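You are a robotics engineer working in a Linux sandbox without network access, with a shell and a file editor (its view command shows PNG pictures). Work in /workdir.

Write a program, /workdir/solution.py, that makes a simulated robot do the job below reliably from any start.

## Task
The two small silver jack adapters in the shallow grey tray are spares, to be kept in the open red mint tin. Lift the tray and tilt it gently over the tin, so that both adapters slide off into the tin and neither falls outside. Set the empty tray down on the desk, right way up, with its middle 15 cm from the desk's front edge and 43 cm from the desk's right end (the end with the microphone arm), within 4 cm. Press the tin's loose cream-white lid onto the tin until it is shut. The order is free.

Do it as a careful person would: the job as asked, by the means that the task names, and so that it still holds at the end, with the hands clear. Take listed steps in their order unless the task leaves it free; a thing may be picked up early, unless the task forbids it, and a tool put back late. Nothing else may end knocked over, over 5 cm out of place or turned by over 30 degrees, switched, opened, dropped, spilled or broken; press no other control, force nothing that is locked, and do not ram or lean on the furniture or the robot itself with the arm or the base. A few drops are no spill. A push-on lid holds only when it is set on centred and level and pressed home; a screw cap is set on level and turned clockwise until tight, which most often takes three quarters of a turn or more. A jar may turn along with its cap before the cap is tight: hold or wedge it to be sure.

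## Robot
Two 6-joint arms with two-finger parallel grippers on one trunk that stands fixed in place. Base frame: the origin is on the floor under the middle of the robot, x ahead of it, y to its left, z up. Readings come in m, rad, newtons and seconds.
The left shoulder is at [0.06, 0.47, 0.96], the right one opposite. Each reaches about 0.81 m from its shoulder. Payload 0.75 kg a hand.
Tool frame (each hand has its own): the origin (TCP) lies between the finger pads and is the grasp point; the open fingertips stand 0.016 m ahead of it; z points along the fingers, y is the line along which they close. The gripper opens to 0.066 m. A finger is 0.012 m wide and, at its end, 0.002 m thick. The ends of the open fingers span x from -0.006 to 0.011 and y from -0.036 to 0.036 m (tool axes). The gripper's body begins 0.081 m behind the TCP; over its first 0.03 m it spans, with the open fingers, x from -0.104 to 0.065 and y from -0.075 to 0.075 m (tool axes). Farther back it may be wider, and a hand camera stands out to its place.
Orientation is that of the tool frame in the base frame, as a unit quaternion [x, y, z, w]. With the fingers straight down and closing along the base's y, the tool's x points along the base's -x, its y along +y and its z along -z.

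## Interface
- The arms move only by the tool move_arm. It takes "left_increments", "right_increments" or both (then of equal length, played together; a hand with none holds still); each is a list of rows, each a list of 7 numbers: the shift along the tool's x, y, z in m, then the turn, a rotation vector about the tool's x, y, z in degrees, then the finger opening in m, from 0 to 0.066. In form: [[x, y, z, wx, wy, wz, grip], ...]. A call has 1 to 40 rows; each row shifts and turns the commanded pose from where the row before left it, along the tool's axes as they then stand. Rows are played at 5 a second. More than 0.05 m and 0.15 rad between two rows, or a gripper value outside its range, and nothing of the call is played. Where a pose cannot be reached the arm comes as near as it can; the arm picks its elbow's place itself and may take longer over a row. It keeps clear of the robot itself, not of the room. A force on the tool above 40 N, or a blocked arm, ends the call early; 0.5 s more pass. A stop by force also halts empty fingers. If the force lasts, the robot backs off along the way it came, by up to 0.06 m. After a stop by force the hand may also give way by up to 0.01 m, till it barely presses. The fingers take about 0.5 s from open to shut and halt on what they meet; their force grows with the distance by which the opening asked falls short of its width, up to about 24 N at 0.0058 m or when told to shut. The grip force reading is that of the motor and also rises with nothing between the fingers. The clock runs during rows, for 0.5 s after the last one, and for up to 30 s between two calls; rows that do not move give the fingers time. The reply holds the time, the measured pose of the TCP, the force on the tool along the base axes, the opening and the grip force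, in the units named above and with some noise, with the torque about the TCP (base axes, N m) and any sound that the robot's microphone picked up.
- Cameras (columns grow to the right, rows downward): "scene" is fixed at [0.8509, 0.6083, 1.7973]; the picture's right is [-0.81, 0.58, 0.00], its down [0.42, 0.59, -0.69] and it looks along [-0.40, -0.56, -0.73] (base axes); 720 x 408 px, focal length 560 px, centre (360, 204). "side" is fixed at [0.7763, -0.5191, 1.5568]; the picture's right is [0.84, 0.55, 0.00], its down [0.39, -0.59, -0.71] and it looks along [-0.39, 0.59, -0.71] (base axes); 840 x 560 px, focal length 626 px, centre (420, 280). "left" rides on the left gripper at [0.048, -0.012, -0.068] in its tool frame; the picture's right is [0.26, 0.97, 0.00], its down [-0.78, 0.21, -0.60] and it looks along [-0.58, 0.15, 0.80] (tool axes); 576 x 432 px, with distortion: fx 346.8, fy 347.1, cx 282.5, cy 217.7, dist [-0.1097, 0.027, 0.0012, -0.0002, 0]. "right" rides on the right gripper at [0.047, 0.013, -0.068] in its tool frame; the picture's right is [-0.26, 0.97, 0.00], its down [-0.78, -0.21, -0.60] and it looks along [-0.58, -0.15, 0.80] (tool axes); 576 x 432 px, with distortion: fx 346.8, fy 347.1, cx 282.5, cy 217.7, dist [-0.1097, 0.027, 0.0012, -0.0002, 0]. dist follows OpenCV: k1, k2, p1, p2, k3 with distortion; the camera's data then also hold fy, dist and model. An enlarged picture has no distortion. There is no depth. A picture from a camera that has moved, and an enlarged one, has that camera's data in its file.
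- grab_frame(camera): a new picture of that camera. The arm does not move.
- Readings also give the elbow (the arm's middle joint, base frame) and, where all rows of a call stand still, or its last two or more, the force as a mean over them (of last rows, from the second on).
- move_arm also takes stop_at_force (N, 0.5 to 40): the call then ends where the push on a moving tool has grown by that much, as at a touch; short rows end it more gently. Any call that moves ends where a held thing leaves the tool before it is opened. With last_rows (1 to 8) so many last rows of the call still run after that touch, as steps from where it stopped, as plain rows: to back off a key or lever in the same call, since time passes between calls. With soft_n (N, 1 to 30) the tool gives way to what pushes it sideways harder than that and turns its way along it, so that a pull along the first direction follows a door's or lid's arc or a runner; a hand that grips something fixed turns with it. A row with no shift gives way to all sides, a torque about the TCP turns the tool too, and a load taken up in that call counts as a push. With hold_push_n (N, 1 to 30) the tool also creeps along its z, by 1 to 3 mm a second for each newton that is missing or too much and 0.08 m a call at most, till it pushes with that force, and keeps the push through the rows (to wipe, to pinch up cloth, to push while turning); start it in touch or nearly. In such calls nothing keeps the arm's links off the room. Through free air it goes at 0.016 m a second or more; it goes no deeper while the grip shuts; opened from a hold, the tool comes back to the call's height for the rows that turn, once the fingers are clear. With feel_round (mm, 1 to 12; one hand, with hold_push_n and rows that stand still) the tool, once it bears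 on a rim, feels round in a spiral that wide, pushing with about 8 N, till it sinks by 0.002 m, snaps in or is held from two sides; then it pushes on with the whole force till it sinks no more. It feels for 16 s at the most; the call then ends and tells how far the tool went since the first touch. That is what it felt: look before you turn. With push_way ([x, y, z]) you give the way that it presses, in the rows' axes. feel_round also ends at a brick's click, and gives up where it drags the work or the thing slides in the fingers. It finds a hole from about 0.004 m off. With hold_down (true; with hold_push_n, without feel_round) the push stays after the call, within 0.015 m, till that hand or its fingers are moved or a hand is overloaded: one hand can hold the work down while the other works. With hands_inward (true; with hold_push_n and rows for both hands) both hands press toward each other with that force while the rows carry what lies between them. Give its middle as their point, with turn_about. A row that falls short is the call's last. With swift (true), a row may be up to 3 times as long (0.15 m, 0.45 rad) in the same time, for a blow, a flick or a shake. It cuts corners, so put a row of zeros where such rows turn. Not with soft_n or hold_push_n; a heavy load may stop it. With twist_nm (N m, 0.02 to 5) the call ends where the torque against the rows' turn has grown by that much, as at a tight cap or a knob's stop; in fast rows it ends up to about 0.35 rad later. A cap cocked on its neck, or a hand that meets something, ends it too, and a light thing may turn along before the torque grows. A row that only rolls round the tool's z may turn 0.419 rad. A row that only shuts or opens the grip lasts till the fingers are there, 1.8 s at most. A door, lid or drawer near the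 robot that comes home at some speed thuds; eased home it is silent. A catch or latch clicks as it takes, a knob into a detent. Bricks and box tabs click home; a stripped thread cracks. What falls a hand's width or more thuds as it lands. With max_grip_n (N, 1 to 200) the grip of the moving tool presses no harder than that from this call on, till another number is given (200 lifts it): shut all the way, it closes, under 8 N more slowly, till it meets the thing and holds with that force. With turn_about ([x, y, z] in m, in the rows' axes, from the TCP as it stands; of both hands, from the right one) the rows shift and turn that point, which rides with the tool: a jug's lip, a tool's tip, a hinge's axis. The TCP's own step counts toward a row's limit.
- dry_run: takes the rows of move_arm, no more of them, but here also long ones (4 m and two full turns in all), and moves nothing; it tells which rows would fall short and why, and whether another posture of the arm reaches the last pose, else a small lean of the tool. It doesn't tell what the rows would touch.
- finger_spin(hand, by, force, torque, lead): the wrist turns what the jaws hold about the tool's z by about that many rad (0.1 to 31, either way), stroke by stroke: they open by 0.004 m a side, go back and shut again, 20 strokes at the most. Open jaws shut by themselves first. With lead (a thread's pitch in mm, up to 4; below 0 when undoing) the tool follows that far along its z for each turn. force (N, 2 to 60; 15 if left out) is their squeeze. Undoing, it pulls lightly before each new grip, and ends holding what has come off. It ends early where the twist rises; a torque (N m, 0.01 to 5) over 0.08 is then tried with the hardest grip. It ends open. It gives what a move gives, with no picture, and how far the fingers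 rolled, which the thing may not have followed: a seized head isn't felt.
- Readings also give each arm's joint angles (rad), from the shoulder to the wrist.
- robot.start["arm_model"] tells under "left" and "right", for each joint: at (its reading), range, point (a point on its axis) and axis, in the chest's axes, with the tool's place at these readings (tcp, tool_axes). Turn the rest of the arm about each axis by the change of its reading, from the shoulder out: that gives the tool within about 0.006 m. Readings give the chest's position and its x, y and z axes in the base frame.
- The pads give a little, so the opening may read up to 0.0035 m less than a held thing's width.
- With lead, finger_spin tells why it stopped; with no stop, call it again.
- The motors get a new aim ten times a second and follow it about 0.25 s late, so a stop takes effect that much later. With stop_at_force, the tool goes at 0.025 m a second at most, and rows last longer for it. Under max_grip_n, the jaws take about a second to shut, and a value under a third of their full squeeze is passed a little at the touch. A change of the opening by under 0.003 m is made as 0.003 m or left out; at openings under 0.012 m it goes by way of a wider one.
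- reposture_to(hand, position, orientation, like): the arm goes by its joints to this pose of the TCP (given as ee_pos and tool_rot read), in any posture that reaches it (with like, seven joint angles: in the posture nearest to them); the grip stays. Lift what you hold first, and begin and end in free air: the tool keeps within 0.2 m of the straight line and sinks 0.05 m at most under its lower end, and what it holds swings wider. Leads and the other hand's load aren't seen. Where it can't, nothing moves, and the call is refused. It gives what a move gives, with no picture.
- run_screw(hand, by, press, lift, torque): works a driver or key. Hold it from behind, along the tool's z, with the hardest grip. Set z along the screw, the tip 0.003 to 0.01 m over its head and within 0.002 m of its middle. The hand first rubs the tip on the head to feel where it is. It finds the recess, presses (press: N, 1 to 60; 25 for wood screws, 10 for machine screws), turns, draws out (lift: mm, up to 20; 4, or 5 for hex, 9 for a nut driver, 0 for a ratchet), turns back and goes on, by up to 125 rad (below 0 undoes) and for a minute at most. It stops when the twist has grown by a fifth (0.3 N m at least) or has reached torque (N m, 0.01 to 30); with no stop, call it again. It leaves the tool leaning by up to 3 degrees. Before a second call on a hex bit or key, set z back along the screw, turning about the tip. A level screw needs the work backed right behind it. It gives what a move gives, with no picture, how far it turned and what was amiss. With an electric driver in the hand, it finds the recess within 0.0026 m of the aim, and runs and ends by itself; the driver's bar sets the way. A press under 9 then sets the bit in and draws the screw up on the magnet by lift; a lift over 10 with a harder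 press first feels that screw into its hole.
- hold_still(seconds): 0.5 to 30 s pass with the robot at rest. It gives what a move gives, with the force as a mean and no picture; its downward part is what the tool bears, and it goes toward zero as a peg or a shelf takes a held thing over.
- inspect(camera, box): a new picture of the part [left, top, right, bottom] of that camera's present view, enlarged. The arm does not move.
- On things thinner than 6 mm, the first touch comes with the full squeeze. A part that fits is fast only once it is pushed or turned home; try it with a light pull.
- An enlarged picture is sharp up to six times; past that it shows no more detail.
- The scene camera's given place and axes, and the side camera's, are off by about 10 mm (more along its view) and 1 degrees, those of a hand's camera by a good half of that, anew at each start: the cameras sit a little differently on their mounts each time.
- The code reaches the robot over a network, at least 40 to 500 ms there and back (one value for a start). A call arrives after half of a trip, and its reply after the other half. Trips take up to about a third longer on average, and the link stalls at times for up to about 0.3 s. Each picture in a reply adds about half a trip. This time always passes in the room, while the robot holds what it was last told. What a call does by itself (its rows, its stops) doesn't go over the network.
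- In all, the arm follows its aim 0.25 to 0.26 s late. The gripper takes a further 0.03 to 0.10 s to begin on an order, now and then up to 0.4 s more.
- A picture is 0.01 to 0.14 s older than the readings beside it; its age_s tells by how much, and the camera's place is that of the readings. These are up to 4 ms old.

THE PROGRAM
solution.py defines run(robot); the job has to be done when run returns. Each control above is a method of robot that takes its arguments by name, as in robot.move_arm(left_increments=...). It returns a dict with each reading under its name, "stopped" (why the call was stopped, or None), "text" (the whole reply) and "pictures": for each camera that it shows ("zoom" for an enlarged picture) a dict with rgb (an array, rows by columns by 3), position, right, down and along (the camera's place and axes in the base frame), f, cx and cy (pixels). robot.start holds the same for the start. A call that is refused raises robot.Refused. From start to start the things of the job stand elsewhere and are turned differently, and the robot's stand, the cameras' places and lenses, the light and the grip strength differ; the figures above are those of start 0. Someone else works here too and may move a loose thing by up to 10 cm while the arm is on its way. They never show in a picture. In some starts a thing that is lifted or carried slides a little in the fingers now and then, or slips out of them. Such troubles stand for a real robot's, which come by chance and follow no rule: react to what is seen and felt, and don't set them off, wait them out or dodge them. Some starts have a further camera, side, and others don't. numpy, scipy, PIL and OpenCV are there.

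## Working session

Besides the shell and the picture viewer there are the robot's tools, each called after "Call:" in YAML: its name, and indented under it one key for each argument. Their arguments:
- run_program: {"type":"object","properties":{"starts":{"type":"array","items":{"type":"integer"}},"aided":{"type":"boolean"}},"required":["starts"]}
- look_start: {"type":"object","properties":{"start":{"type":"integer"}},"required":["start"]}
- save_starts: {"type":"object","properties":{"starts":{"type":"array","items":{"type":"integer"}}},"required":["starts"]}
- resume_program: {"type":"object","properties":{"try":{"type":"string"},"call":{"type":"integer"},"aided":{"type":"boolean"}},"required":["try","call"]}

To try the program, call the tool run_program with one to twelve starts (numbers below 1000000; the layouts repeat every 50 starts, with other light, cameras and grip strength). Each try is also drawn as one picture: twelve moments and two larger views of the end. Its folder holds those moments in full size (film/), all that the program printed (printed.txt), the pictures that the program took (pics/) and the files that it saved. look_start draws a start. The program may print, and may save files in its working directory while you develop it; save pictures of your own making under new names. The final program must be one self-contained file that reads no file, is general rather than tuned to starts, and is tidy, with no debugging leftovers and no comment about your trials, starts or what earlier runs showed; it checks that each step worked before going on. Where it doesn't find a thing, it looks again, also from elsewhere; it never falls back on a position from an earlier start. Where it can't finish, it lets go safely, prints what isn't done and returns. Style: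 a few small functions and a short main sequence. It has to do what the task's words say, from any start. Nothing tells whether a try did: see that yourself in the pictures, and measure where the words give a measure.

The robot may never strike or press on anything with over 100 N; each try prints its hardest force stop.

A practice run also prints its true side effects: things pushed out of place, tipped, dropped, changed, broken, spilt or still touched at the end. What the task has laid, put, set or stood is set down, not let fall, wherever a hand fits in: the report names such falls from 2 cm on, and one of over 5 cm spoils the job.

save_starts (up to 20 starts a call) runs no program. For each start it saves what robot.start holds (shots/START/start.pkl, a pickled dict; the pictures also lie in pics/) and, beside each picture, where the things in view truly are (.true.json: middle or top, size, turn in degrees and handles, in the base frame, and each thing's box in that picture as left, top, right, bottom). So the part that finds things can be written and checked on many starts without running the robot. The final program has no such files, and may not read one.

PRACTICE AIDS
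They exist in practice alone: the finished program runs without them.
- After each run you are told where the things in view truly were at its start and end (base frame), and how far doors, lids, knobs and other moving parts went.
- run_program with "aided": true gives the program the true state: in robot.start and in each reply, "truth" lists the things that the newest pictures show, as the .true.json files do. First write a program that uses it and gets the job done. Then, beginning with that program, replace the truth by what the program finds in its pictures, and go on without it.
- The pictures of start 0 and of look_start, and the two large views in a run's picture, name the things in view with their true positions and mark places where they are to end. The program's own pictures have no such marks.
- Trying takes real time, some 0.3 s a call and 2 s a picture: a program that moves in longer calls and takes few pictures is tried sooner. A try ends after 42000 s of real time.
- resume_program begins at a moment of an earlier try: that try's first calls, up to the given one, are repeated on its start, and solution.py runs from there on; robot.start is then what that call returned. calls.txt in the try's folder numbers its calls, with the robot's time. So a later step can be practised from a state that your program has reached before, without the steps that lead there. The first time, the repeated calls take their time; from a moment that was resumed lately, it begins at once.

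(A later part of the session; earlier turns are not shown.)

```bash
cd /workdir && cat src/a_geometry.py src/b_vision.py
```

```text
"""Pour two jack adapters from a tray into a tin, set the tray down and shut the tin.

The arms' readings are some degrees off, so each grasp, the pouring and the lid are steered by
what the hands' cameras see of the things themselves. The main sequence is run, at the end.

Poses are 4 x 4 matrices in the base frame, lengths are in metres and angles in degrees.
A thing's frame lies in the middle of its underside, with x along its length.
"""
import re
from collections import namedtuple
from contextlib import suppress
from functools import partial
from itertools import product

import cv2
import numpy as np
from numpy.linalg import inv, norm
from scipy.ndimage import binary_opening, gaussian_filter1d
from scipy.spatial.distance import cdist
from scipy.spatial.transform import Rotation


class Trouble(Exception):
    """A step did not work."""


# ---------------------------------------------------------------- poses

def frame(rotation=np.eye(3), position=(0, 0, 0)):
    T = np.eye(4)
    T[:3, :3], T[:3, 3] = rotation, position
    return T


def shift(x=0.0, y=0.0, z=0.0):
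    return frame(position=(x, y, z))


def turn(axis, degrees):
    i, j = {'x': (1, 2), 'y': (2, 0), 'z': (0, 1)}[axis]
    c, s, T = np.cos(np.radians(degrees)), np.sin(np.radians(degrees)), np.eye(4)
    T[i, i], T[i, j], T[j, i], T[j, j] = c, -s, s, c
    return T


def twist(vector):
    """The pose of a shift and a rotation vector (rad), given as six numbers."""
    return frame(Rotation.from_rotvec(vector[3:]).as_matrix(), vector[:3])


def apply(T, points):
    return np.asarray(points) @ T[:3, :3].T + T[:3, 3]


def rotation_vector(T):
    return Rotation.from_matrix(T[:3, :3]).as_rotvec()


def heading(T):
    return np.degrees(np.arctan2(T[1, 0], T[0, 0]))


def tilt(T):
    return np.degrees(np.arccos(min(T[2, 2], 1)))


def level(T):
    """A pose with its tilt taken out."""
    return shift(*T[:3, 3]) @ turn('z', heading(T))


def apart(A, B):
    """The level distance between two poses."""
    return norm((A - B)[:2, 3])


def facing(T, like):
    """T or T turned by half a turn, whichever heads more like the other pose."""
    return T if T[:2, 0] @ like[:2, 0] >= 0 else T @ turn('z', 180)


def reread(goal, before, now):
    """A goal shifted by the gap between two readings of a thing, unless that has been moved."""
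    return shift(*(now - before)[:3, 3]) @ goal if apart(before, now) < 0.045 else goal


def hand(x, y, z, yaw=0, lean=0):
    """A tool pose with the fingers down, their tips leaning toward the heading yaw."""
    return shift(x, y, z) @ turn('z', yaw) @ turn('y', 180 - lean)


def pinch(x, y, z, yaw, lean):
    """Like hand, for the point between the pads' ends."""
    return hand(x, y, z, yaw, lean) @ shift(z=-0.012)


def hover(T):
    """The tool pose from which a grasp is begun and to which the hand withdraws."""
    return shift(z=0.035) @ T @ shift(z=-0.02)


def between(A, B, stride):
    """Poses from A (left out) to B, at most a stride apart; a radian counts as 0.22 m."""
    way, swing = (B - A)[:3, 3], rotation_vector(inv(A) @ B)
    count = int(max(norm(way), 0.22 * norm(swing)) / stride) + 1
    return [shift(*way * t) @ A @ twist(np.r_[0, 0, 0, swing * t])
            for t in np.arange(1, count + 1) / count]


# ---------------------------------------------------------------- the things' colours and shapes

def redness(r, g, b):
    return (r - 1.6 * g + 0.6 * np.minimum(b, g)) / (r + 25)


def greyness(r, g, b):
    return (np.minimum(r, b) + 1) / (np.maximum(r, b) + 15)


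def whiteness(r, g, b):
    return np.minimum(r, b) / 255


def woodiness(r, g, b):
    return (r - b) / 255


def darkness(r, g, b):
    return -np.log(r + 40)


def ring(length, width, radius, z):
    """The corner points of a level rectangle with rounded corners."""
    angles = np.radians([a + 90 * k for k in range(4) for a in (0, 30, 60, 90)])
    corners = np.repeat([[1, 1], [-1, 1], [-1, -1], [1, -1]], 4, 0)
    middles = corners * [length / 2 - radius, width / 2 - radius]
    return np.c_[middles + radius * np.c_[np.cos(angles), np.sin(angles)], np.full(16, z)]


def solid(length, width, radius, *levels):
    """The points of a rounded block, from an inset and a height for each of its levels."""
    return np.vstack([ring(length - 2 * inset, width - 2 * inset, radius - inset, z)
                      for inset, z in levels])


def loop(points):
    """The edges from each of the points to the next."""
    return list(zip(points, np.roll(points, -1, 0)))


# A shape stands out by a colour measure along the silhouette of one of its hulls, and along the
# inner edges of its rim. Edges are looked for within ever shorter reaches, in pixels.
# Three weights rank its fits: whole favours those at whose silhouette the colour ends, pull
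# those near the guess, and flat those that lie in the plane of the guess.
Shape = namedtuple('Shape', 'name length width height colour hulls rim whole pull flat reaches',
                   defaults=[[], 0, 0, 0, (12, 8, 5, 3, 3)])
TRAY_WALL, TRAY_FLOOR, TIN_WALL = 0.0025, 0.0035, 0.002
TRAY_TOP = ring(0.15, 0.1, 0.005, 0.014)
TRAY_RIM = loop(ring(0.145, 0.095, 0.003, 0.014))
TIN = Shape('tin', 0.065, 0.05, 0.07, redness, [solid(0.065, 0.05, 0.003, (0, 0), (0, 0.07))])
LID = Shape('lid', 0.068, 0.053, 0.012, whiteness, [ring(0.068, 0.053, 0.003, 0.012)])
ADAPTER = Shape('adapter', 0.046, 0.007, 0.009, greyness, [ring(0.046, 0.008, 0.002, 0.005)])
# The tray has four hulls, since its long and its short outer walls may each be lit or dark.
TRAY = Shape('tray', 0.15, 0.1, 0.014, greyness,
             [np.r_[TRAY_TOP, ring(length, width, 0.005, 0)]
              for length, width in product((0.15, 0.1), (0.1, 0.05))], pull=0.04, flat=1)
TILTED_TRAY = TRAY._replace(
    hulls=[solid(0.15, 0.1, 0.005, (0.001, 0), (0, 0.001), (0, 0.014))],
    rim=TRAY_RIM[11:], whole=0.5, pull=0.1, flat=0, reaches=(24, 16, *TRAY.reaches))
# While the lid is set on, it and the tin are so near that their rounded edges matter.
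SHADED_TIN = TIN._replace(
    hulls=[solid(0.065, 0.05, 0.004, (0, 0), (0, 0.0693), (0.0007, 0.07))],
    rim=loop(ring(0.0604, 0.0454, 0.002, 0.0697)), whole=1)
HELD_LID = LID._replace(
    hulls=[solid(0.068, 0.053, 0.003, (0.0027, 0), (0.0008, 0.0008), (0, 0.0027),
                 (0, 0.0093), (0.0008, 0.0112), (0.0027, 0.012))])
AROUND_LID = solid(0.072, 0.057, 0.003, (0, -0.002), (0, 0.014))


# ---------------------------------------------------------------- fitting shapes to pictures

class Picture:
    """A camera's picture with its lens and its pose."""

    def __init__(self, data):
        self.rgb = cv2.GaussianBlur(data['rgb'].astype(np.float32), (0, 0), 0.7)
        axes = np.array([data['right'], data['down'], data['along']]).T
        self.pose = frame(Rotation.from_matrix(axes).as_matrix(), data['position'])
        self.focal = np.array([data['f'], data.get('fy', data['f'])])
        self.centre = np.array([data['cx'], data['cy']]) - 0.5
        self.distortion = data.get('dist', np.zeros(5))

    def colour(self, measure, hidden=None):
        """The image of a colour measure; NaN behind the hull of the hidden points."""
        image = measure(*cv2.split(self.rgb)).astype(np.float32)
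        if hidden is not None:
            cv2.fillConvexPoly(image, cv2.convexHull(np.int32(self.project(hidden))), np.nan)
        return image

    def project(self, points):
        """The pixels at which points of the base frame appear."""
        x, y, z = np.moveaxis(apply(inv(self.pose), points), -1, 0)
        x, y = np.clip([x, y] / np.maximum(z, 1e-6), -1.5, 1.5)
        k1, k2, p1, p2, _ = self.distortion
        r = x * x + y * y
        gain = 1 + k1 * r + k2 * r * r + 2 * (p1 * y + p2 * x)
        return np.stack([x * gain + p2 * r, y * gain + p1 * r], -1) * self.focal + self.centre

    def scale(self, T):
        """Pixels per metre at a pose."""
        return self.focal[0] / max((inv(self.pose) @ T)[2, 3], 0.05)

    def height(self, T):
        """How high the camera is above the plane of a pose."""
        return (inv(T) @ self.pose)[2, 3]


def sample(image, pixels):
    """The image's values at a grid of pixels; NaN outside the image."""
    return cv2.remap(image, pixels.astype(np.float32), None, cv2.INTER_LINEAR,
                     borderValue=(np.nan,) * 3)


def overhead(picture, measure, plane, xs, ys):
    """A colour measure as seen from above on a plane, with a row for each x."""
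    grid = np.stack([*np.meshgrid(xs, ys, indexing='ij'), np.zeros((len(xs), len(ys)))], -1)
    return sample(picture.colour(measure), picture.project(apply(plane, grid)))


def silhouette(picture, hull, T):
    """The edges that bound a hull in the picture, as pairs of points in its own frame."""
    pixels = picture.project(apply(T, hull)).astype(np.float32)
    return loop(hull[cv2.convexHull(pixels, returnPoints=False).ravel()])


def outline(picture, hull, rim, T):
    return silhouette(picture, hull, T) + rim


def tray_edges(picture, T):
    """Where the tray's foot and its bright rim may stand out."""
    foot = [(a, b) for a, b in silhouette(picture, TRAY.hulls[0], T) if a[2] + b[2] == 0]
    return foot + outline(picture, TRAY_TOP, TRAY_RIM, T)


def finger_edges(opening):
    """The edges of both fingers' ends that a hand's camera sees, in the tool frame."""
    corners = np.array([[10.7, 9.3, -1.1], [6.2, 1.9, 18.9], [6.2, -0.1, 18.9],
                        [-3.4, -0.1, 18.9], [-10.8, 1.9, -1.1]]) / 1000 + [0, opening / 2, 0]
    edges = [(corners[i + 1], corners[i]) for i in (0, 2, 3)]
    return edges + [(b * [1, -1, 1], a * [1, -1, 1]) for a, b in edges]


def trace(picture, edges, T, spacing):
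    """Points along the edges and the outward normal of each in the picture."""
    points, ways = [], []
    for a, b in edges:
        count = round(norm(b - a) / spacing)
        points += [a + (b - a) * (k + 0.5) / count for k in range(count)]
        ways += [b - a] * count
    points, ways = np.array(points), np.array(ways)
    way = picture.project(apply(T, points + 0.01 * ways)) - picture.project(apply(T, points))
    return points, way[:, ::-1] * [1, -1] / (norm(way, axis=1, keepdims=True) + 1e-9)


def scan(picture, image, edges, T, span, spacing):
    """For several depths: the best contrast across the edges within the span, and its pose."""
    steps = np.linspace(-span, span, 17)
    points, normals = trace(picture, edges, T, spacing)
    normals = normals * max(0.1 * span * picture.scale(T), 2)
    for depth in np.linspace(-1.2 * span, 1.2 * span, 7):
        shifts = np.array(list(product(steps, steps, [depth]))) @ picture.pose[:3, :3].T
        pixels = picture.project(apply(T, points) + shifts[:, None])
        contrast = sample(image, pixels - normals) - sample(image, pixels + normals)
        scores = np.clip(np.nan_to_num(contrast), -0.2, 0.2).mean(1)
        yield scores.max(), shift(*shifts[scores.argmax()]) @ T


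def best_poses(scans, count):
    """The poses with the highest contrasts in some scans."""
    found = [pair for pairs in scans for pair in pairs]
    return [T for _, T in sorted(found, key=lambda pair: -pair[0])[:count]]


def nearest_edges(image, pixels, normals, reach):
    """Where the image falls most steeply along each normal, and how far to trust that."""
    steps = np.arange(-reach - 3, reach + 3.1, 0.5)
    profiles = sample(image, pixels[:, None] + steps[:, None] * normals[:, None])
    slopes = np.nan_to_num(-2 * gaussian_filter1d(profiles, 1.5, order=1, mode='nearest'))
    k = 6 + np.argmax(slopes[:, 6:-6] * (1 - 0.4 * (steps[6:-6] / reach) ** 2), 1)
    a, b, c = (slopes[np.arange(len(k)), k + i] for i in (-1, 0, 1))
    offsets = steps[k] + np.clip(0.25 * (a - c) / np.minimum(a - 2 * b + c, -1e-9), -0.5, 0.5)
    return pixels + offsets[:, None] * normals, (b > 0.015) * np.clip(b / 0.05, 0, 1)


def refine(picture, image, edges_at, T, spacing, leeway, reaches=TIN.reaches):
    """Fit a pose to the image's edges. Returns it and the share of edge points that agree."""
    def misfit(x):
        return ((picture.project(apply(T @ twist(x), points)) - found) * normals).sum(1)

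    prior, x = np.diag(np.array(leeway) ** -2.0), np.zeros(6)
    for reach in reaches:
        points, normals = trace(picture, edges_at(T @ twist(x)), T @ twist(x), spacing)
        pixels = picture.project(apply(T @ twist(x), points))
        found, trust = nearest_edges(image, pixels, normals, reach)
        for _ in range(4):
            r = misfit(x)
            J = np.array([(misfit(x + 1e-5 * e) - r) / 1e-5 for e in np.eye(6)])
            weighted = J * trust / (1 + (4 * r / reach) ** 2) ** 2 / (reach / 2) ** 2
            x = x - np.linalg.solve(weighted @ J.T + prior, weighted @ r + prior @ x)
    return T @ twist(x), np.mean(trust / (1 + (misfit(x) / 1.5) ** 4))


def wholeness(picture, image, shape, T):
    """From -1 to 1: how far the shape's colour ends at its silhouette."""
    points, normals = trace(picture, silhouette(picture, shape.hulls[0], T), T, shape.length / 48)
    steps = np.array([-1.5, 1.5, 3, 5, 7, 9])[:, None, None] / 1000 * picture.scale(T)
    inside, *outside = sample(image, picture.project(apply(T, points)) + steps * normals)
    return np.clip(np.nan_to_num(inside - np.fmax.reduce(outside)) / 0.15, -1, 1).mean()


def fit(picture, shape, guess, span, turns=(0,), axis='z', sway=0.08, hidden=None, shown=0.2):
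    """The pose of a shape near a guess, and the share of its outline in view that agrees.

    The guess is shifted by up to the span, turned about the axis by each of the turns and
    swayed by about that many rad. What lies behind the hull of the hidden points is left out.
    At least the share shown of the outline counts as in view.
    """
    image, spacing = picture.colour(shape.colour, hidden), shape.length / 12
    leeway, fits = (0.03, 0.03, 0.03, sway, sway, sway), []
    for hull in shape.hulls:
        edges_at = partial(outline, picture, hull, shape.rim)
        scans = (scan(picture, image, edges_at(T), T, span, spacing)
                 for T in (guess @ turn(axis, angle) for angle in turns))
        fits += [refine(picture, image, edges_at, T, spacing / 4, leeway, shape.reaches)
                 for T in best_poses(scans, 4 + 3 * len(turns[:4]))]
    if shape is TRAY:
        image, edges_at = picture.colour(whiteness), partial(tray_edges, picture)
        fits = [refine(picture, image, edges_at, T, spacing / 4, leeway, reaches)
                for T, _ in fits for reaches in (shape.reaches, shape.reaches[2:])]
    merits = [seen + shape.whole * wholeness(picture, image, shape, T)
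              - shape.pull * (norm((T - guess)[:3, 3]) / span) ** 2
              - shape.flat * ((picture.height(T) - picture.height(guess)) / 0.06) ** 2
              for T, seen in fits]
    T, seen = fits[np.argmax(merits)]
    points, _ = trace(picture, edges_at(T), T, spacing / 4)
    in_view = np.isfinite(sample(image, picture.project(apply(T, [points])))).mean()
    return T, seen / max(in_view, shown)


def fit_fingers(picture, tool, opening):
    """The tool's pose as its own camera sees it, and the share of the fingers' edges seen."""
    image, edges = picture.colour(darkness), finger_edges(opening)
    scans = (scan(picture, image, edges, shift(*depth * picture.pose[:3, 2]) @ tool, 0.016, 0.002)
             for depth in (-0.022, 0, 0.022))
    leeway = 0.005, 0.005, 0.008, 0.006, 0.006, 0.008
    fits = [refine(picture, image, lambda T: edges, T, 0.001, leeway)
            for T in best_poses(scans, 3)]
    return max(fits, key=lambda pair: pair[1])


# ---------------------------------------------------------------- spotting things in pictures

def standing_out(image, cell, shape, ray, angle):
    """For each cell of an overhead image: how a shape there, seen along a ray, stands out."""
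    hull, grid = shape.hulls[0], np.mgrid[-40:41, -40:41]
    leaning = np.outer(hull[:, 2] - hull[:, 2].mean(), ray / ray[2])
    corners = apply(turn('z', angle), hull) - leaning
    polygon = cv2.convexHull(np.int32(corners[:, 1::-1] / cell + 40.5))
    inside = cv2.fillConvexPoly(np.zeros((81, 81)), polygon, 1)
    rim = cv2.dilate(inside, np.ones((9, 9))) - inside
    x, y = np.tensordot(turn('z', -angle)[:2, :2] / [[shape.length], [shape.width]], grid, 1)
    masks = [inside] + [rim * (a > np.abs(b)) for a, b in ((x, y), (-x, y), (y, x), (-y, x))]
    middle, *sides = (cv2.filter2D(image, -1, mask / mask.sum()) for mask in masks)
    return 2 * middle - np.mean(sides, 0) - np.max(sides, 0)


def spots(picture, shape, near, radius, cell=0.003):
    """The likeliest poses of a shape that stands in the plane of near, within a radius of it."""
    steps = np.arange(-radius - 0.1, radius + 0.1, cell)
    plane = shift(*near[:3, 3]) @ shift(z=shape.hulls[0][:, 2].mean())
    image = overhead(picture, shape.colour, plane, steps, steps)
    way = np.hypot(steps[:, None], steps) / radius
    free = ~np.isnan(image) & (way < 1)
    image = np.nan_to_num(image, nan=np.nanmedian(np.r_[image.ravel(), 0]))
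    ray, peaks = (plane - picture.pose)[:3, 3], {}
    scores = np.array([standing_out(image, cell, shape, ray, a) for a in range(0, 180, 10)])
    while len(peaks) < 3 and np.max(free * scores) > 0:
        k, i, j = np.unravel_index(np.argmax(free * scores), scores.shape)
        peaks[steps[i], steps[j], 10 * k] = scores[k, i, j] * (1 - 0.3 * way[i, j] ** 2)
        free &= np.hypot(steps[:, None] - steps[i], steps - steps[j]) > 0.8 * shape.length
    return [shift(*near[:3, 3]) @ shift(x, y) @ turn('z', angle)
            for x, y, angle in sorted(peaks, key=peaks.get, reverse=True)]


def reddish_below(picture, lid):
    """Whether wood or the tin shows under a lid's edge, and not the sides of a white box."""
    below = solid(TIN.length, TIN.width, 0.015, (0, -0.01), (0, -0.02), (0, -0.03))
    image = picture.colour(redness, hidden=apply(lid, AROUND_LID))
    return np.nansum(np.sign(sample(image, picture.project(apply(lid, [below]))) - 0.09)) > 0


def spot_adapter(picture, near, radius):
    """The pose of a small bright bar that has bare wood all round it, within a radius of near."""
    steps, origin = np.arange(-radius - 0.04, radius + 0.04, 0.001), shift(*near[:3, 3])
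    plane = origin @ shift(z=0.005)
    image, wood = (np.nan_to_num(overhead(picture, measure, plane, steps, steps))
                   for measure in (ADAPTER.colour, woodiness))
    bars = np.uint8(cv2.morphologyEx(image, cv2.MORPH_TOPHAT, np.ones((21, 21))) > 0.15)
    bars = cv2.morphologyEx(bars, cv2.MORPH_CLOSE, np.ones((5, 5)))
    for contour in cv2.findContours(bars, cv2.RETR_EXTERNAL, cv2.CHAIN_APPROX_NONE)[0]:
        middle, sides, angle = cv2.minAreaRect(contour)
        y, x = steps[0] + 0.001 * np.array(middle)
        if 27 < max(sides) < 56 and 5 < min(sides) < 14 and np.hypot(x, y) < radius:
            box = np.int32(cv2.boxPoints((middle, np.add(sides, 16), angle)))
            rim = cv2.polylines(np.zeros_like(bars), [box], True, 1) > 0
            inside = cv2.fillPoly(np.zeros_like(bars), [contour], 1) > 0
            bare = (wood[rim] > 0.2) & (image[rim] < 0.64)
            if np.percentile(image[inside], 80) > 0.68 and bare.mean() > 0.75:
                angle = 90 * (sides[0] > sides[1]) - angle
                return facing(origin @ shift(x, y) @ turn('z', angle), near)
    raise Trouble('no adapter is seen on the desk')


def desk_corner(picture, tray):
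    """The desk's front right corner, x pointing away, seen in the plane that the tray lies on."""
    xs, ys, edges = np.arange(-0.35, -0.04, 0.002), np.arange(-0.35, 0.1, 0.002), []
    for angle in np.arange(-9, 9.1, 0.5):
        plane = tray @ turn('z', angle - heading(tray))
        light = overhead(picture, lambda r, g, b: np.log(g + 10), plane, xs, ys)
        wood = overhead(picture, woodiness, plane, xs, ys) > 0.2
        rise = np.nan_to_num((light[4:] - light[:-4]) * wood[4:]).mean(1)
        edges.append((rise.max(), plane @ shift(xs[2 + rise.argmax()])))
    rise, front = max(edges, key=lambda edge: edge[0])
    xs, ys = np.arange(0.01, 0.035, 0.002), np.arange(-0.75, 0, 0.002)
    strip = overhead(picture, redness, front, xs, ys).mean(0)
    on_desk = binary_opening(strip > 0.55 * np.percentile(np.nan_to_num(strip), 90), np.ones(5))
    end = on_desk.argmax()
    if rise < 0.33 or end < 6 or np.isnan(strip[end - 6]):
        raise Trouble('the edges of the desk are not seen')
    return front @ shift(y=ys[end] - 0.014)  # the wood's colour ends short of the desk's end


def adapters_along(picture, tray):
    """The x of the adapter toward the tray's -y and of the other one; None if it is empty."""
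    xs, ys = np.arange(-0.066, 0.066, 0.001), np.arange(-0.046, 0.046, 0.001)
    image = np.nan_to_num(overhead(picture, darkness, tray @ shift(z=0.008), xs, ys))
    lines = np.uint8(cv2.morphologyEx(image, cv2.MORPH_TOPHAT, np.ones((9, 9))) > 0.13)
    blob = cv2.morphologyEx(lines, cv2.MORPH_CLOSE, np.ones((9, 9)), borderValue=0)
    blob = cv2.morphologyEx(blob, cv2.MORPH_OPEN, np.ones((5, 5)), borderValue=0)
    x = xs[np.nonzero(blob.T)[1]]
    return [half.mean() for half in np.array_split(x, 2)] if len(x) > 80 else None


def holds_two(picture, tin):
    """Whether there are more narrow dark marks on the tin's floor than one adapter can cover."""
    xs, ys = np.linspace(-0.029, 0.029, 59), np.linspace(-0.021, 0.021, 43)
    image = overhead(picture, lambda r, g, b: -np.log(b + 25), tin @ shift(z=0.005), xs, ys)
    disc = cv2.getStructuringElement(cv2.MORPH_ELLIPSE, (11, 11))
    marks = cv2.morphologyEx(np.pad(np.nan_to_num(image), 11), cv2.MORPH_TOPHAT, disc) > 0.4
    bars = (np.int32(cv2.boxPoints(((30.5, 30.5), (12, 52), angle))) for angle in range(0, 180, 5))
    return all(marks.sum() - cv2.filter2D(1.0 * marks, -1, cover).max() > 25
               for cover in (cv2.fillConvexPoly(np.zeros((61, 61)), bar, 1) for bar in bars))


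def red_unchanged(before, after):
    """The share of a picture's red pixels that are about as bright in a later one."""
    change = np.log((after.rgb[..., 0] + 10) / (before.rgb[..., 0] + 10))
    return np.mean(np.abs(change[before.colour(redness) > 0.3]) < 0.3)
```

```bash
cd /workdir && cat src/c_arm.py src/d_steps.py
```

```text
# ---------------------------------------------------------------- moving an arm

OPEN = 0.066
LIFT = shift(z=0.025)  # things are carried low, so that a slip does no harm
SIGN = {'left': -1, 'right': 1}
STRAIGHT = 49  # the elbow's angle below which the arm is hard to steer
# How far at least each joint's command leads it while its angle falls, and while it rises.
FRICTION = np.array([[-0.05, -1.7, -0.3, 0, -0.1, 0], [0.1, 0.5, 0.3, 0, 0.1, 0]])


def shoulder(side):
    return np.array([0.06, -0.47 * SIGN[side], 0.96])


def tool_pose(side, q):
    """The tool pose of six joint angles."""
    return (shift(*shoulder(side)) @ turn('z', q[0]) @ turn('y', q[1]) @ shift(0.0596, 0, 0.3)
            @ turn('y', q[2]) @ shift(z=0.3) @ turn('z', q[3]) @ turn('y', q[4])
            @ turn('z', q[5]) @ shift(z=0.2))


def joint_angles(side, T):
    """The joint angles of a tool pose, with the elbow up and the wrist bent down."""
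    wrist = apply(T, (0, 0, -0.2)) - shoulder(side)
    upper, offset = np.hypot(0.0596, 0.3), np.arctan2(0.0596, 0.3)
    bend = np.arccos(np.clip((wrist @ wrist - upper ** 2 - 0.09) / (0.6 * upper), -1, 1))
    lift = (np.arctan2(norm(wrist[:2]), wrist[2]) - offset
            - np.arctan2(0.3 * np.sin(bend), upper + 0.3 * np.cos(bend)))
    arm = np.degrees([np.arctan2(wrist[1], wrist[0]), lift, bend + offset])
    M = (turn('z', arm[0]) @ turn('y', arm[1] + arm[2])).T @ T
    return np.r_[arm, np.degrees([np.arctan2(M[1, 2], M[0, 2]), np.arccos(np.clip(M[2, 2], -1, 1)),
                                  np.arctan2(M[2, 1], -M[2, 0])])]


def forearm(side, T):
    """Points along the forearm and the wrist at a tool pose."""
    q = joint_angles(side, T)
    elbow = apply(turn('z', q[0]) @ turn('y', q[1]), (0.0596, 0, 0.3)) + shoulder(side)
    wrist, palm = apply(T, [(0, 0, -0.2), (0, 0, -0.1)])
    return np.r_[np.linspace(elbow, wrist, 12), np.linspace(wrist, palm, 4)]


def stretch(side, *poses):
    """A cost for a straight elbow on a way through the poses; inf if they are out of range."""
    way = [poses[0]] + [T for A, B in zip(poses, poses[1:]) for T in between(A, B, 0.04)]
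    q = np.array([joint_angles(side, T) for T in way])
    inside = (q > [-160, -95, 37, -160, 14, -160]) & (q < [160, 66, 170, 160, 120, 160])
    if inside.all() and np.all(np.abs(np.diff(q, axis=0)) < 60):
        return max(62 - q[:, 2].min(), 0) + 3 * max(STRAIGHT - q[:, 2].min(), 0)
    return np.inf


class Ear:
    """Follows the lid by its sounds: it snaps home and pops loose."""

    def __init__(self):
        self.shut = False

    def listen(self, reading):
        for sound in re.findall('snap|pop', reading['text'].partition('heard:')[2]):
            self.shut = sound == 'snap'


class Arm:
    """One arm with its gripper and its camera."""

    def __init__(self, robot, side, ear):
        self.robot, self.side, self.ear, self.reading = robot, side, ear, robot.start
        self.command, self.opening = self.pose, OPEN
        self.trail = []  # the poses through which the held thing has been carried
        self.low = False  # whether the fingers are down among the things
        self.lens = Picture(robot.start['pictures'][side])
        self.mount = self.given_mount = inv(self.pose) @ self.lens.pose

    @property
    def pose(self):
        return frame(Rotation.from_quat(self.reading[self.side + '_tool_rot']).as_matrix(),
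                     self.reading[self.side + '_ee_pos'])

    @property
    def width(self):
        return self.reading[self.side + '_width']

    @property
    def push(self):
        """The upward force on the tool."""
        return self.reading[self.side + '_contact_force'][2]

    @property
    def joints(self):
        return joint_angles(self.side, self.pose)

    @property
    def lag(self):
        """How far each joint trails its command; the shoulder's lag grows as the tool rests."""
        return joint_angles(self.side, self.command) - self.joints

    @property
    def holding(self):
        return bool(self.trail) and self.width > 0.001

    def play(self, way, rest):
        """Command the poses of a way, then rest for some rows. Returns why it stopped early."""
        rows, shut = [], self.ear.shut
        for T in way:
            step, self.command = inv(self.command) @ T, T
            rows.append([*step[:3, 3], *np.degrees(rotation_vector(step)), self.opening])
        rows = np.array(rows + [[0] * 6 + [self.opening]] * rest).tolist()
        for k in range(0, len(rows), 40):
            self.reading = self.robot.move_arm(**{self.side + '_increments': rows[k:k + 40]})
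            self.ear.listen(self.reading)
            if self.reading['stopped']:
                self.command = self.pose
                return self.reading['stopped']
            if 'out of reach' in self.reading['text']:
                self.anchor()
                break
        return 'made the lid pop loose' if shut and not self.ear.shut else None

    def anchor(self):
        """Command the present pose anew, since the robot has cut a move short."""
        self.command, side = self.pose, self.side
        with suppress(self.robot.Refused):
            self.reading = self.robot.reposture_to(
                hand=side, position=self.reading[side + '_ee_pos'],
                orientation=self.reading[side + '_tool_rot'],
                like=self.reading[side + '_joint angles'])

    def move(self, goal=None, speed=0.12, rest=1):
        """Move in a straight line. With a straight elbow, friction alone can read as a blow."""
        for _ in range(3):
            stop = self.play([] if goal is None else between(self.command, goal, speed / 5), rest)
            if not stop:
                return
            if 'force' not in stop or self.joints[2] > STRAIGHT:
                break
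        raise Trouble(f'the {self.side} arm has {stop}')

    def nudge(self, goal, speed=0.06):
        """Move to a goal nearby, commanding beyond it what the joints lose to sag and friction."""
        aim, lag = joint_angles(self.side, goal), self.lag
        lag = np.where(aim < self.joints - 0.12, np.minimum(lag, FRICTION[0]), lag)
        lag = np.where(aim > self.joints + 0.12, np.maximum(lag, FRICTION[1]), lag)
        self.move(tool_pose(self.side, aim + lag), speed=speed, rest=0)

    def follow(self, *poses):
        """Carry what the hand holds through the poses, and remember them for the way back."""
        for pose in poses:
            self.nudge(pose, speed=0.08)
            self.trail.append(pose)

    def settle(self, goal, within=0.0015, height=0.003):
        """Nudge the tool until it is read at the goal, or bears on something above it."""
        for _ in range(6):
            rise = (goal - self.pose)[2, 3]
            if (apart(goal, self.pose) < within and abs(rise) < height
                    and norm(rotation_vector(inv(self.pose) @ goal)) < 0.01 + 7 * within):
                break
            if rise < 0 and self.lag[1] > 2:
                break
            self.nudge(goal)

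    def sink(self, line, step):
        """Nudge the tool a step down the vertical through a pose. Returns how far it went."""
        height = self.pose[2, 3]
        self.nudge(shift(z=height - step - line[2, 3]) @ line)
        return height - self.pose[2, 3]

    def touch_down(self, goal, within=0.0015):
        """Come down on a goal whose height is roughly known, until the tool rests lightly."""
        self.low, sunk = True, []
        self.settle(shift(z=0.017) @ goal, within, height=0.005)
        while self.pose[2, 3] > goal[2, 3] - 0.03 and len(sunk) < 20:
            sunk.append(self.sink(goal, 0.004))
            early = max((self.pose - goal)[2, 3] - 0.006, 0)  # friction stalls it too
            stalled = len(sunk) > 1 and sum(sunk[-2:]) < 0.003 and self.lag[1] > 1.15 + 60 * early
            if stalled or self.push > 22:
                eased = self.joints + self.lag * 0.8 / max(self.lag[1], 0.8)
                return self.move(tool_pose(self.side, eased), rest=0)
        raise Trouble(f'the {self.side} hand feels nothing to rest on')

    def press(self):
        """Push straight down on what the tool rests on; less hard once that has snapped home."""
        command, pose = self.command, self.pose
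        with suppress(Trouble):  # a stop by force is a full press too
            for _ in range(10):
                if self.push < (20 if self.ear.shut else 32):
                    self.sink(pose, 0.008)
            self.move(rest=2)
            self.move(command, speed=0.06, rest=0)

    def set_fingers(self, opening):
        self.opening = opening
        self.move(rest=4)

    def grip(self, width):
        """Shut the fingers on a thing of a known width."""
        self.low = True
        self.set_fingers(0)
        if self.width > width + 0.002:  # a finger sticks on what it rests on
            self.nudge(shift(z=0.002) @ self.pose)
            self.move(rest=4)
        if not 0.88 * width - 0.001 < self.width < 1.08 * width + 0.003:
            raise Trouble(f'the {self.side} hand has missed its grasp')
        self.trail = [self.pose]

    def lift(self, height=0.025):
        self.settle(shift(z=height) @ self.pose, within=0.005, height=0.005)
        self.move()

    def put(self, goal, within=0.004):
        """Set down what the hand holds and withdraw. Returns the pose in which it let go."""
        self.touch_down(goal, within)
        rest, self.trail = self.pose, []
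        self.set_fingers(min(self.width + 0.025, OPEN))
        self.settle(shift(z=0.03) @ rest, within=0.004, height=0.008)
        self.move(hover(rest))
        self.low = False
        return rest

    def let_go(self):
        """Take what the hand holds back the way it came and set it down; lift an empty hand."""
        if self.holding:
            for pose in [self.pose, *self.trail[::-1]]:
                self.nudge(LIFT @ pose, speed=0.08)
            self.put(self.trail[0])
        elif self.low and self.pose[2, 3] < 0.95:
            self.set_fingers(min(self.width + 0.025, OPEN))
            self.nudge(hover(self.pose))
        self.trail, self.low = [], False

    def look(self, shape=None, at=None, margin=0.02):
        """A picture from the hand's camera: all of its view, or enlarged on a shape at a pose."""
        if shape is None:
            data = self.robot.grab_frame(camera=self.side)['pictures'][self.side]
        else:
            self.lens.pose = self.pose @ self.mount
            pixels, size = self.lens.project(apply(at, shape.hulls[0])), self.lens.rgb.shape[1::-1]
            half = (np.ptp(pixels, axis=0) / 2 + margin * self.lens.scale(at)) / size
            half = np.multiply(size, np.clip(half.max(), 0.09, 0.5))
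            middle = np.clip((pixels.min(0) + pixels.max(0)) / 2, half, size - half)
            box = [int(x) for x in (*(middle - half), *(middle + half))]
            data = self.robot.inspect(camera=self.side, box=box)['pictures']['zoom']
        picture = Picture(data)
        picture.pose = picture.pose @ inv(self.given_mount) @ self.mount
        return picture

    def calibrate(self, poses):
        """Find how the camera truly sits on the hand, from the open fingers in its picture."""
        self.opening = OPEN
        for pose in poses:
            self.move(pose, rest=2)
            picture = self.look()
            tool, seen = fit_fingers(picture, self.pose, self.width)
            if seen > 0.7:
                self.mount = inv(tool) @ picture.pose
                return
        raise Trouble(f'the {self.side} camera does not make out its fingers')

    def viewpoint(self, T):
        """The pose from which the camera sees a thing from close by, clear of the fingers."""
        x, y, _ = T[:3, 3] - shoulder(self.side)
        lean = np.interp(np.hypot(x, y), (0.66, 0.78), (20, 35))
        tool = hand(0, 0, 0, np.degrees(np.arctan2(y, x)), lean)
        return shift(*(T[:3, 3] - apply(tool @ self.mount, (0, -0.035, 0.24)))) @ tool

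    def aimed(self, eye, target):
        """The pose that puts the camera at eye, with the target in the middle of its picture."""
        x, y, z = np.subtract(target, eye)
        camera = (shift(*eye) @ turn('z', np.degrees(np.arctan2(y, x)))
                  @ turn('y', np.degrees(np.arctan2(np.hypot(x, y), z))) @ turn('z', 90))
        return camera @ inv(self.mount)


# ---------------------------------------------------------------- handling things

DESK = 0.8  # the height of its top, roughly; each grasp and each setting down feels for it
ON_TIN = shift(z=TIN.height)
PARK = {'left': hand(0.24, 0.3, 1.02, -40, 10), 'right': hand(0.22, -0.28, 0.97, 40, 15)}
HAND_BODY = np.array([*product((-0.04, 0.04), (-0.075, 0.075), (-0.081, -0.11)),
                      *product((-0.104, 0.07), (-0.04, 0.04), (-0.07, -0.13))])
# The microphone hangs here, as seen from the front edge of the desk (Handler.front).
MICROPHONE = np.linspace((0.175, -0.16, 0.378), (0.208, -0.078, 0.455), 5)
# A way to move a thing: the arm, its pose in the thing's frame, the width between its fingers,
# the poses that the thing is to pass, and a cost for ranking.
Plan = namedtuple('Plan', 'side grasp width way cost', defaults=[0])


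def sight(arm, shape, guess, least, span=0.02, **options):
    """A thing's pose from an enlarged picture of the place where it should be."""
    T, seen = fit(arm.look(shape, guess, span + 0.01), shape, guess, span, **options)
    if seen < least:
        raise Trouble(f'the {shape.name} is not seen where it should be')
    return T


def find(arm, shape, near, radius, least=0.55):
    """A thing's pose, if it stands upright within a radius of near and in the camera's view."""
    picture = arm.look()
    if shape is ADAPTER:
        return spot_adapter(picture, near, radius)
    turns = range(0, 180, 10) if shape is TIN else (-5, 0, 5)
    for guess in (*spots(picture, shape, near, radius), near):
        wary = shape is LID and apart(guess, near) > 0.035  # other things are white too
        with suppress(Trouble):
            T = sight(arm, shape, guess, 0.72 if wary else least, 0.025, turns=turns, shown=1)
            standing = tilt(T) < 15 and abs((T - near)[2, 3]) < 0.05
            if standing and (not wary or reddish_below(arm.look(LID, T, 0.035), T)):
                return facing(T, near)
    raise Trouble(f'the {shape.name} is not seen standing near its place')


def close_in(arm, shape, T, grasp):
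    """Lower the open fingers round a tall thing, after a last look. Returns the pose it saw."""
    above = shift(z=0.03) @ grasp
    arm.settle(T @ above, height=0.006)
    arm.move(rest=2)
    with suppress(Trouble):
        T = sight(arm, shape, T, 0.5, 0.006, sway=0.02)
    arm.low = True
    arm.settle(T @ above, height=0.006)
    arm.settle(T @ grasp)
    if (arm.pose - T @ grasp)[2, 3] > 0.01:
        raise Trouble(f'a finger has landed on the {shape.name}')
    return T


class Handler:
    """Finds, grasps and carries things with the two arms."""

    def __init__(self, robot):
        self.ear = Ear()
        self.arms = {side: Arm(robot, side, self.ear) for side in SIGN}
        self.at = {}  # where each thing was last seen
        self.homes = {}  # which arm first took each thing, and from where
        self.front = None  # a frame on the desk's front edge

    def note(self, shape, T, like):
        """Keep a seen pose, set level at the height of another."""
        self.at[shape.name] = shift(z=(like - T)[2, 3]) @ level(T)

    def park(self, arm):
        """Take an empty hand up and back, beside the desk's things."""
        if not np.allclose(arm.command, PARK[arm.side]):
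            arm.opening = OPEN
            if arm.command[2, 3] < 0.92:
                arm.move(arm.viewpoint(shift(*arm.command[:2, 3], DESK + 0.02)), rest=0)
            arm.move(PARK[arm.side])

    def use(self, side):
        """An arm, once the other one is out of its way."""
        self.park(self.arms['left' if side == 'right' else 'right'])
        return self.arms[side]

    def search(self, arm, shape, radius, *places):
        """Look for a thing round some places, from above the robot and from several sides."""
        arm.opening, sign = OPEN, SIGN[arm.side]
        for aside, near in product((0, -0.1, 0.06), places):
            eye = 0.12, sign * (min(sign * near[1, 3], -0.07) + aside), 1.15
            arm.move(arm.aimed(eye, near[:3, 3]), rest=2)
            with suppress(Trouble):
                return self.note(shape, find(arm, shape, near, radius), near)
        raise Trouble(f'the {shape.name} is not found')

    def examine(self, arm, shape):
        """A thing's pose as an arm sees it from close by; it is searched for if it is gone."""
        arm.opening = OPEN
        for _ in range(3):
            near = self.at[shape.name]
            arm.move(arm.viewpoint(near @ shift(z=shape.height / 2)), rest=2)
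            try:
                T = find(arm, shape, near, 0.14)
            except Trouble:
                on_tin = [ON_TIN @ self.at['tin']] if shape is LID else []
                self.search(arm, shape, 0.25, shift(z=DESK - near[2, 3]) @ near, *on_tin)
                continue
            self.note(shape, T, near)
            if apart(T, near) < 0.05:
                return T
        raise Trouble(f'the {shape.name} is not seen from close by')

    def strain(self, side, *poses):
        """Like stretch, and inf too if the arm would meet the desk, its shelf or its gear."""
        x, y, z = np.vstack([apply(inv(self.front) @ T, HAND_BODY) for T in poses]).T
        floor = np.select([x > 0.378, y > 0.43, x > 0.28], [0.18, 0.1, 0.06], 0.03)
        limb = np.vstack([forearm(side, T) for T in poses])
        gap = cdist(limb, apply(self.front, MICROPHONE)).min()
        if np.any(z < floor) or gap < 0.085:
            return np.inf
        return stretch(side, *poses) + 1000 * (max(x.max() - 0.355, 0) + max(0.1 - gap, 0))

    def choose(self, shape, plans):
        """The easiest of the plans, or None if none can be carried out."""
        T, best, least = self.at[shape.name], None, np.inf
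        for plan in sorted(plans, key=lambda plan: plan.cost):
            if plan.cost < least:
                poses = [P @ plan.grasp for P in (T, LIFT @ T, *plan.way)]
                view = self.arms[plan.side].viewpoint(T)
                cost = plan.cost + 2 * self.strain(plan.side, view, hover(poses[0]), *poses)
                if cost < least:
                    best, least = plan, cost
        return best

    def confirm(self, shape, plans):
        """An arm's easiest plan once it has seen the thing from close by, and the pose it saw."""
        first = self.choose(shape, plans()) or next(iter(plans()))
        for side in dict.fromkeys(plan.side for plan in (first, *plans())):
            T = self.examine(self.use(side), shape)
            plan = self.choose(shape, (plan for plan in plans() if plan.side == side))
            if plan:
                return plan, T
        raise Trouble(f'the {shape.name} is out of reach')

    def take(self, shape, plans):
        """Grasp a thing by the easiest plan. Returns that and the pose it was seen in."""
        plan, T = self.confirm(shape, plans)
        arm = self.arms[plan.side]
        arm.opening = min(plan.width + 0.028, OPEN)
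        if shape is ADAPTER:
            arm.move(hover(T @ plan.grasp) @ shift(0.03), rest=2)
            with suppress(Trouble):
                T = find(arm, shape, T, 0.03)
        else:
            arm.move(hover(T @ plan.grasp), rest=2)
            T = sight(arm, shape, T, 0.35, 0.015, sway=0.02)
        if (self.at[shape.name] @ plan.grasp)[2, 3] < DESK + 0.04:
            arm.touch_down(shift(z=DESK - T[2, 3]) @ T @ plan.grasp)
            T = shift(z=(arm.pose - T @ plan.grasp)[2, 3]) @ T
        else:
            T = close_in(arm, shape, T, plan.grasp)
        arm.grip(plan.width)
        self.homes.setdefault(shape.name, (plan.side, self.at[shape.name]))
        return plan, T

    def carry(self, shape, plans, height=0.025):
        """Move a thing low over the desk. If it slips out, it is looked for below the hand."""
        plan, T = self.take(shape, plans)
        arm, start, goal = self.arms[plan.side], self.at[shape.name], plan.way[-1]
        T = shift(*(goal - T)[:2, 3]) @ T @ turn('z', heading(goal) - heading(start))
        try:
            arm.lift(height)
            arm.follow(shift(z=height) @ T @ plan.grasp)
            arm.put(T @ plan.grasp)
        except Trouble:
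            if not arm.holding:
                self.note(shape, arm.pose @ inv(plan.grasp), start)
            raise
        self.at[shape.name] = goal
```

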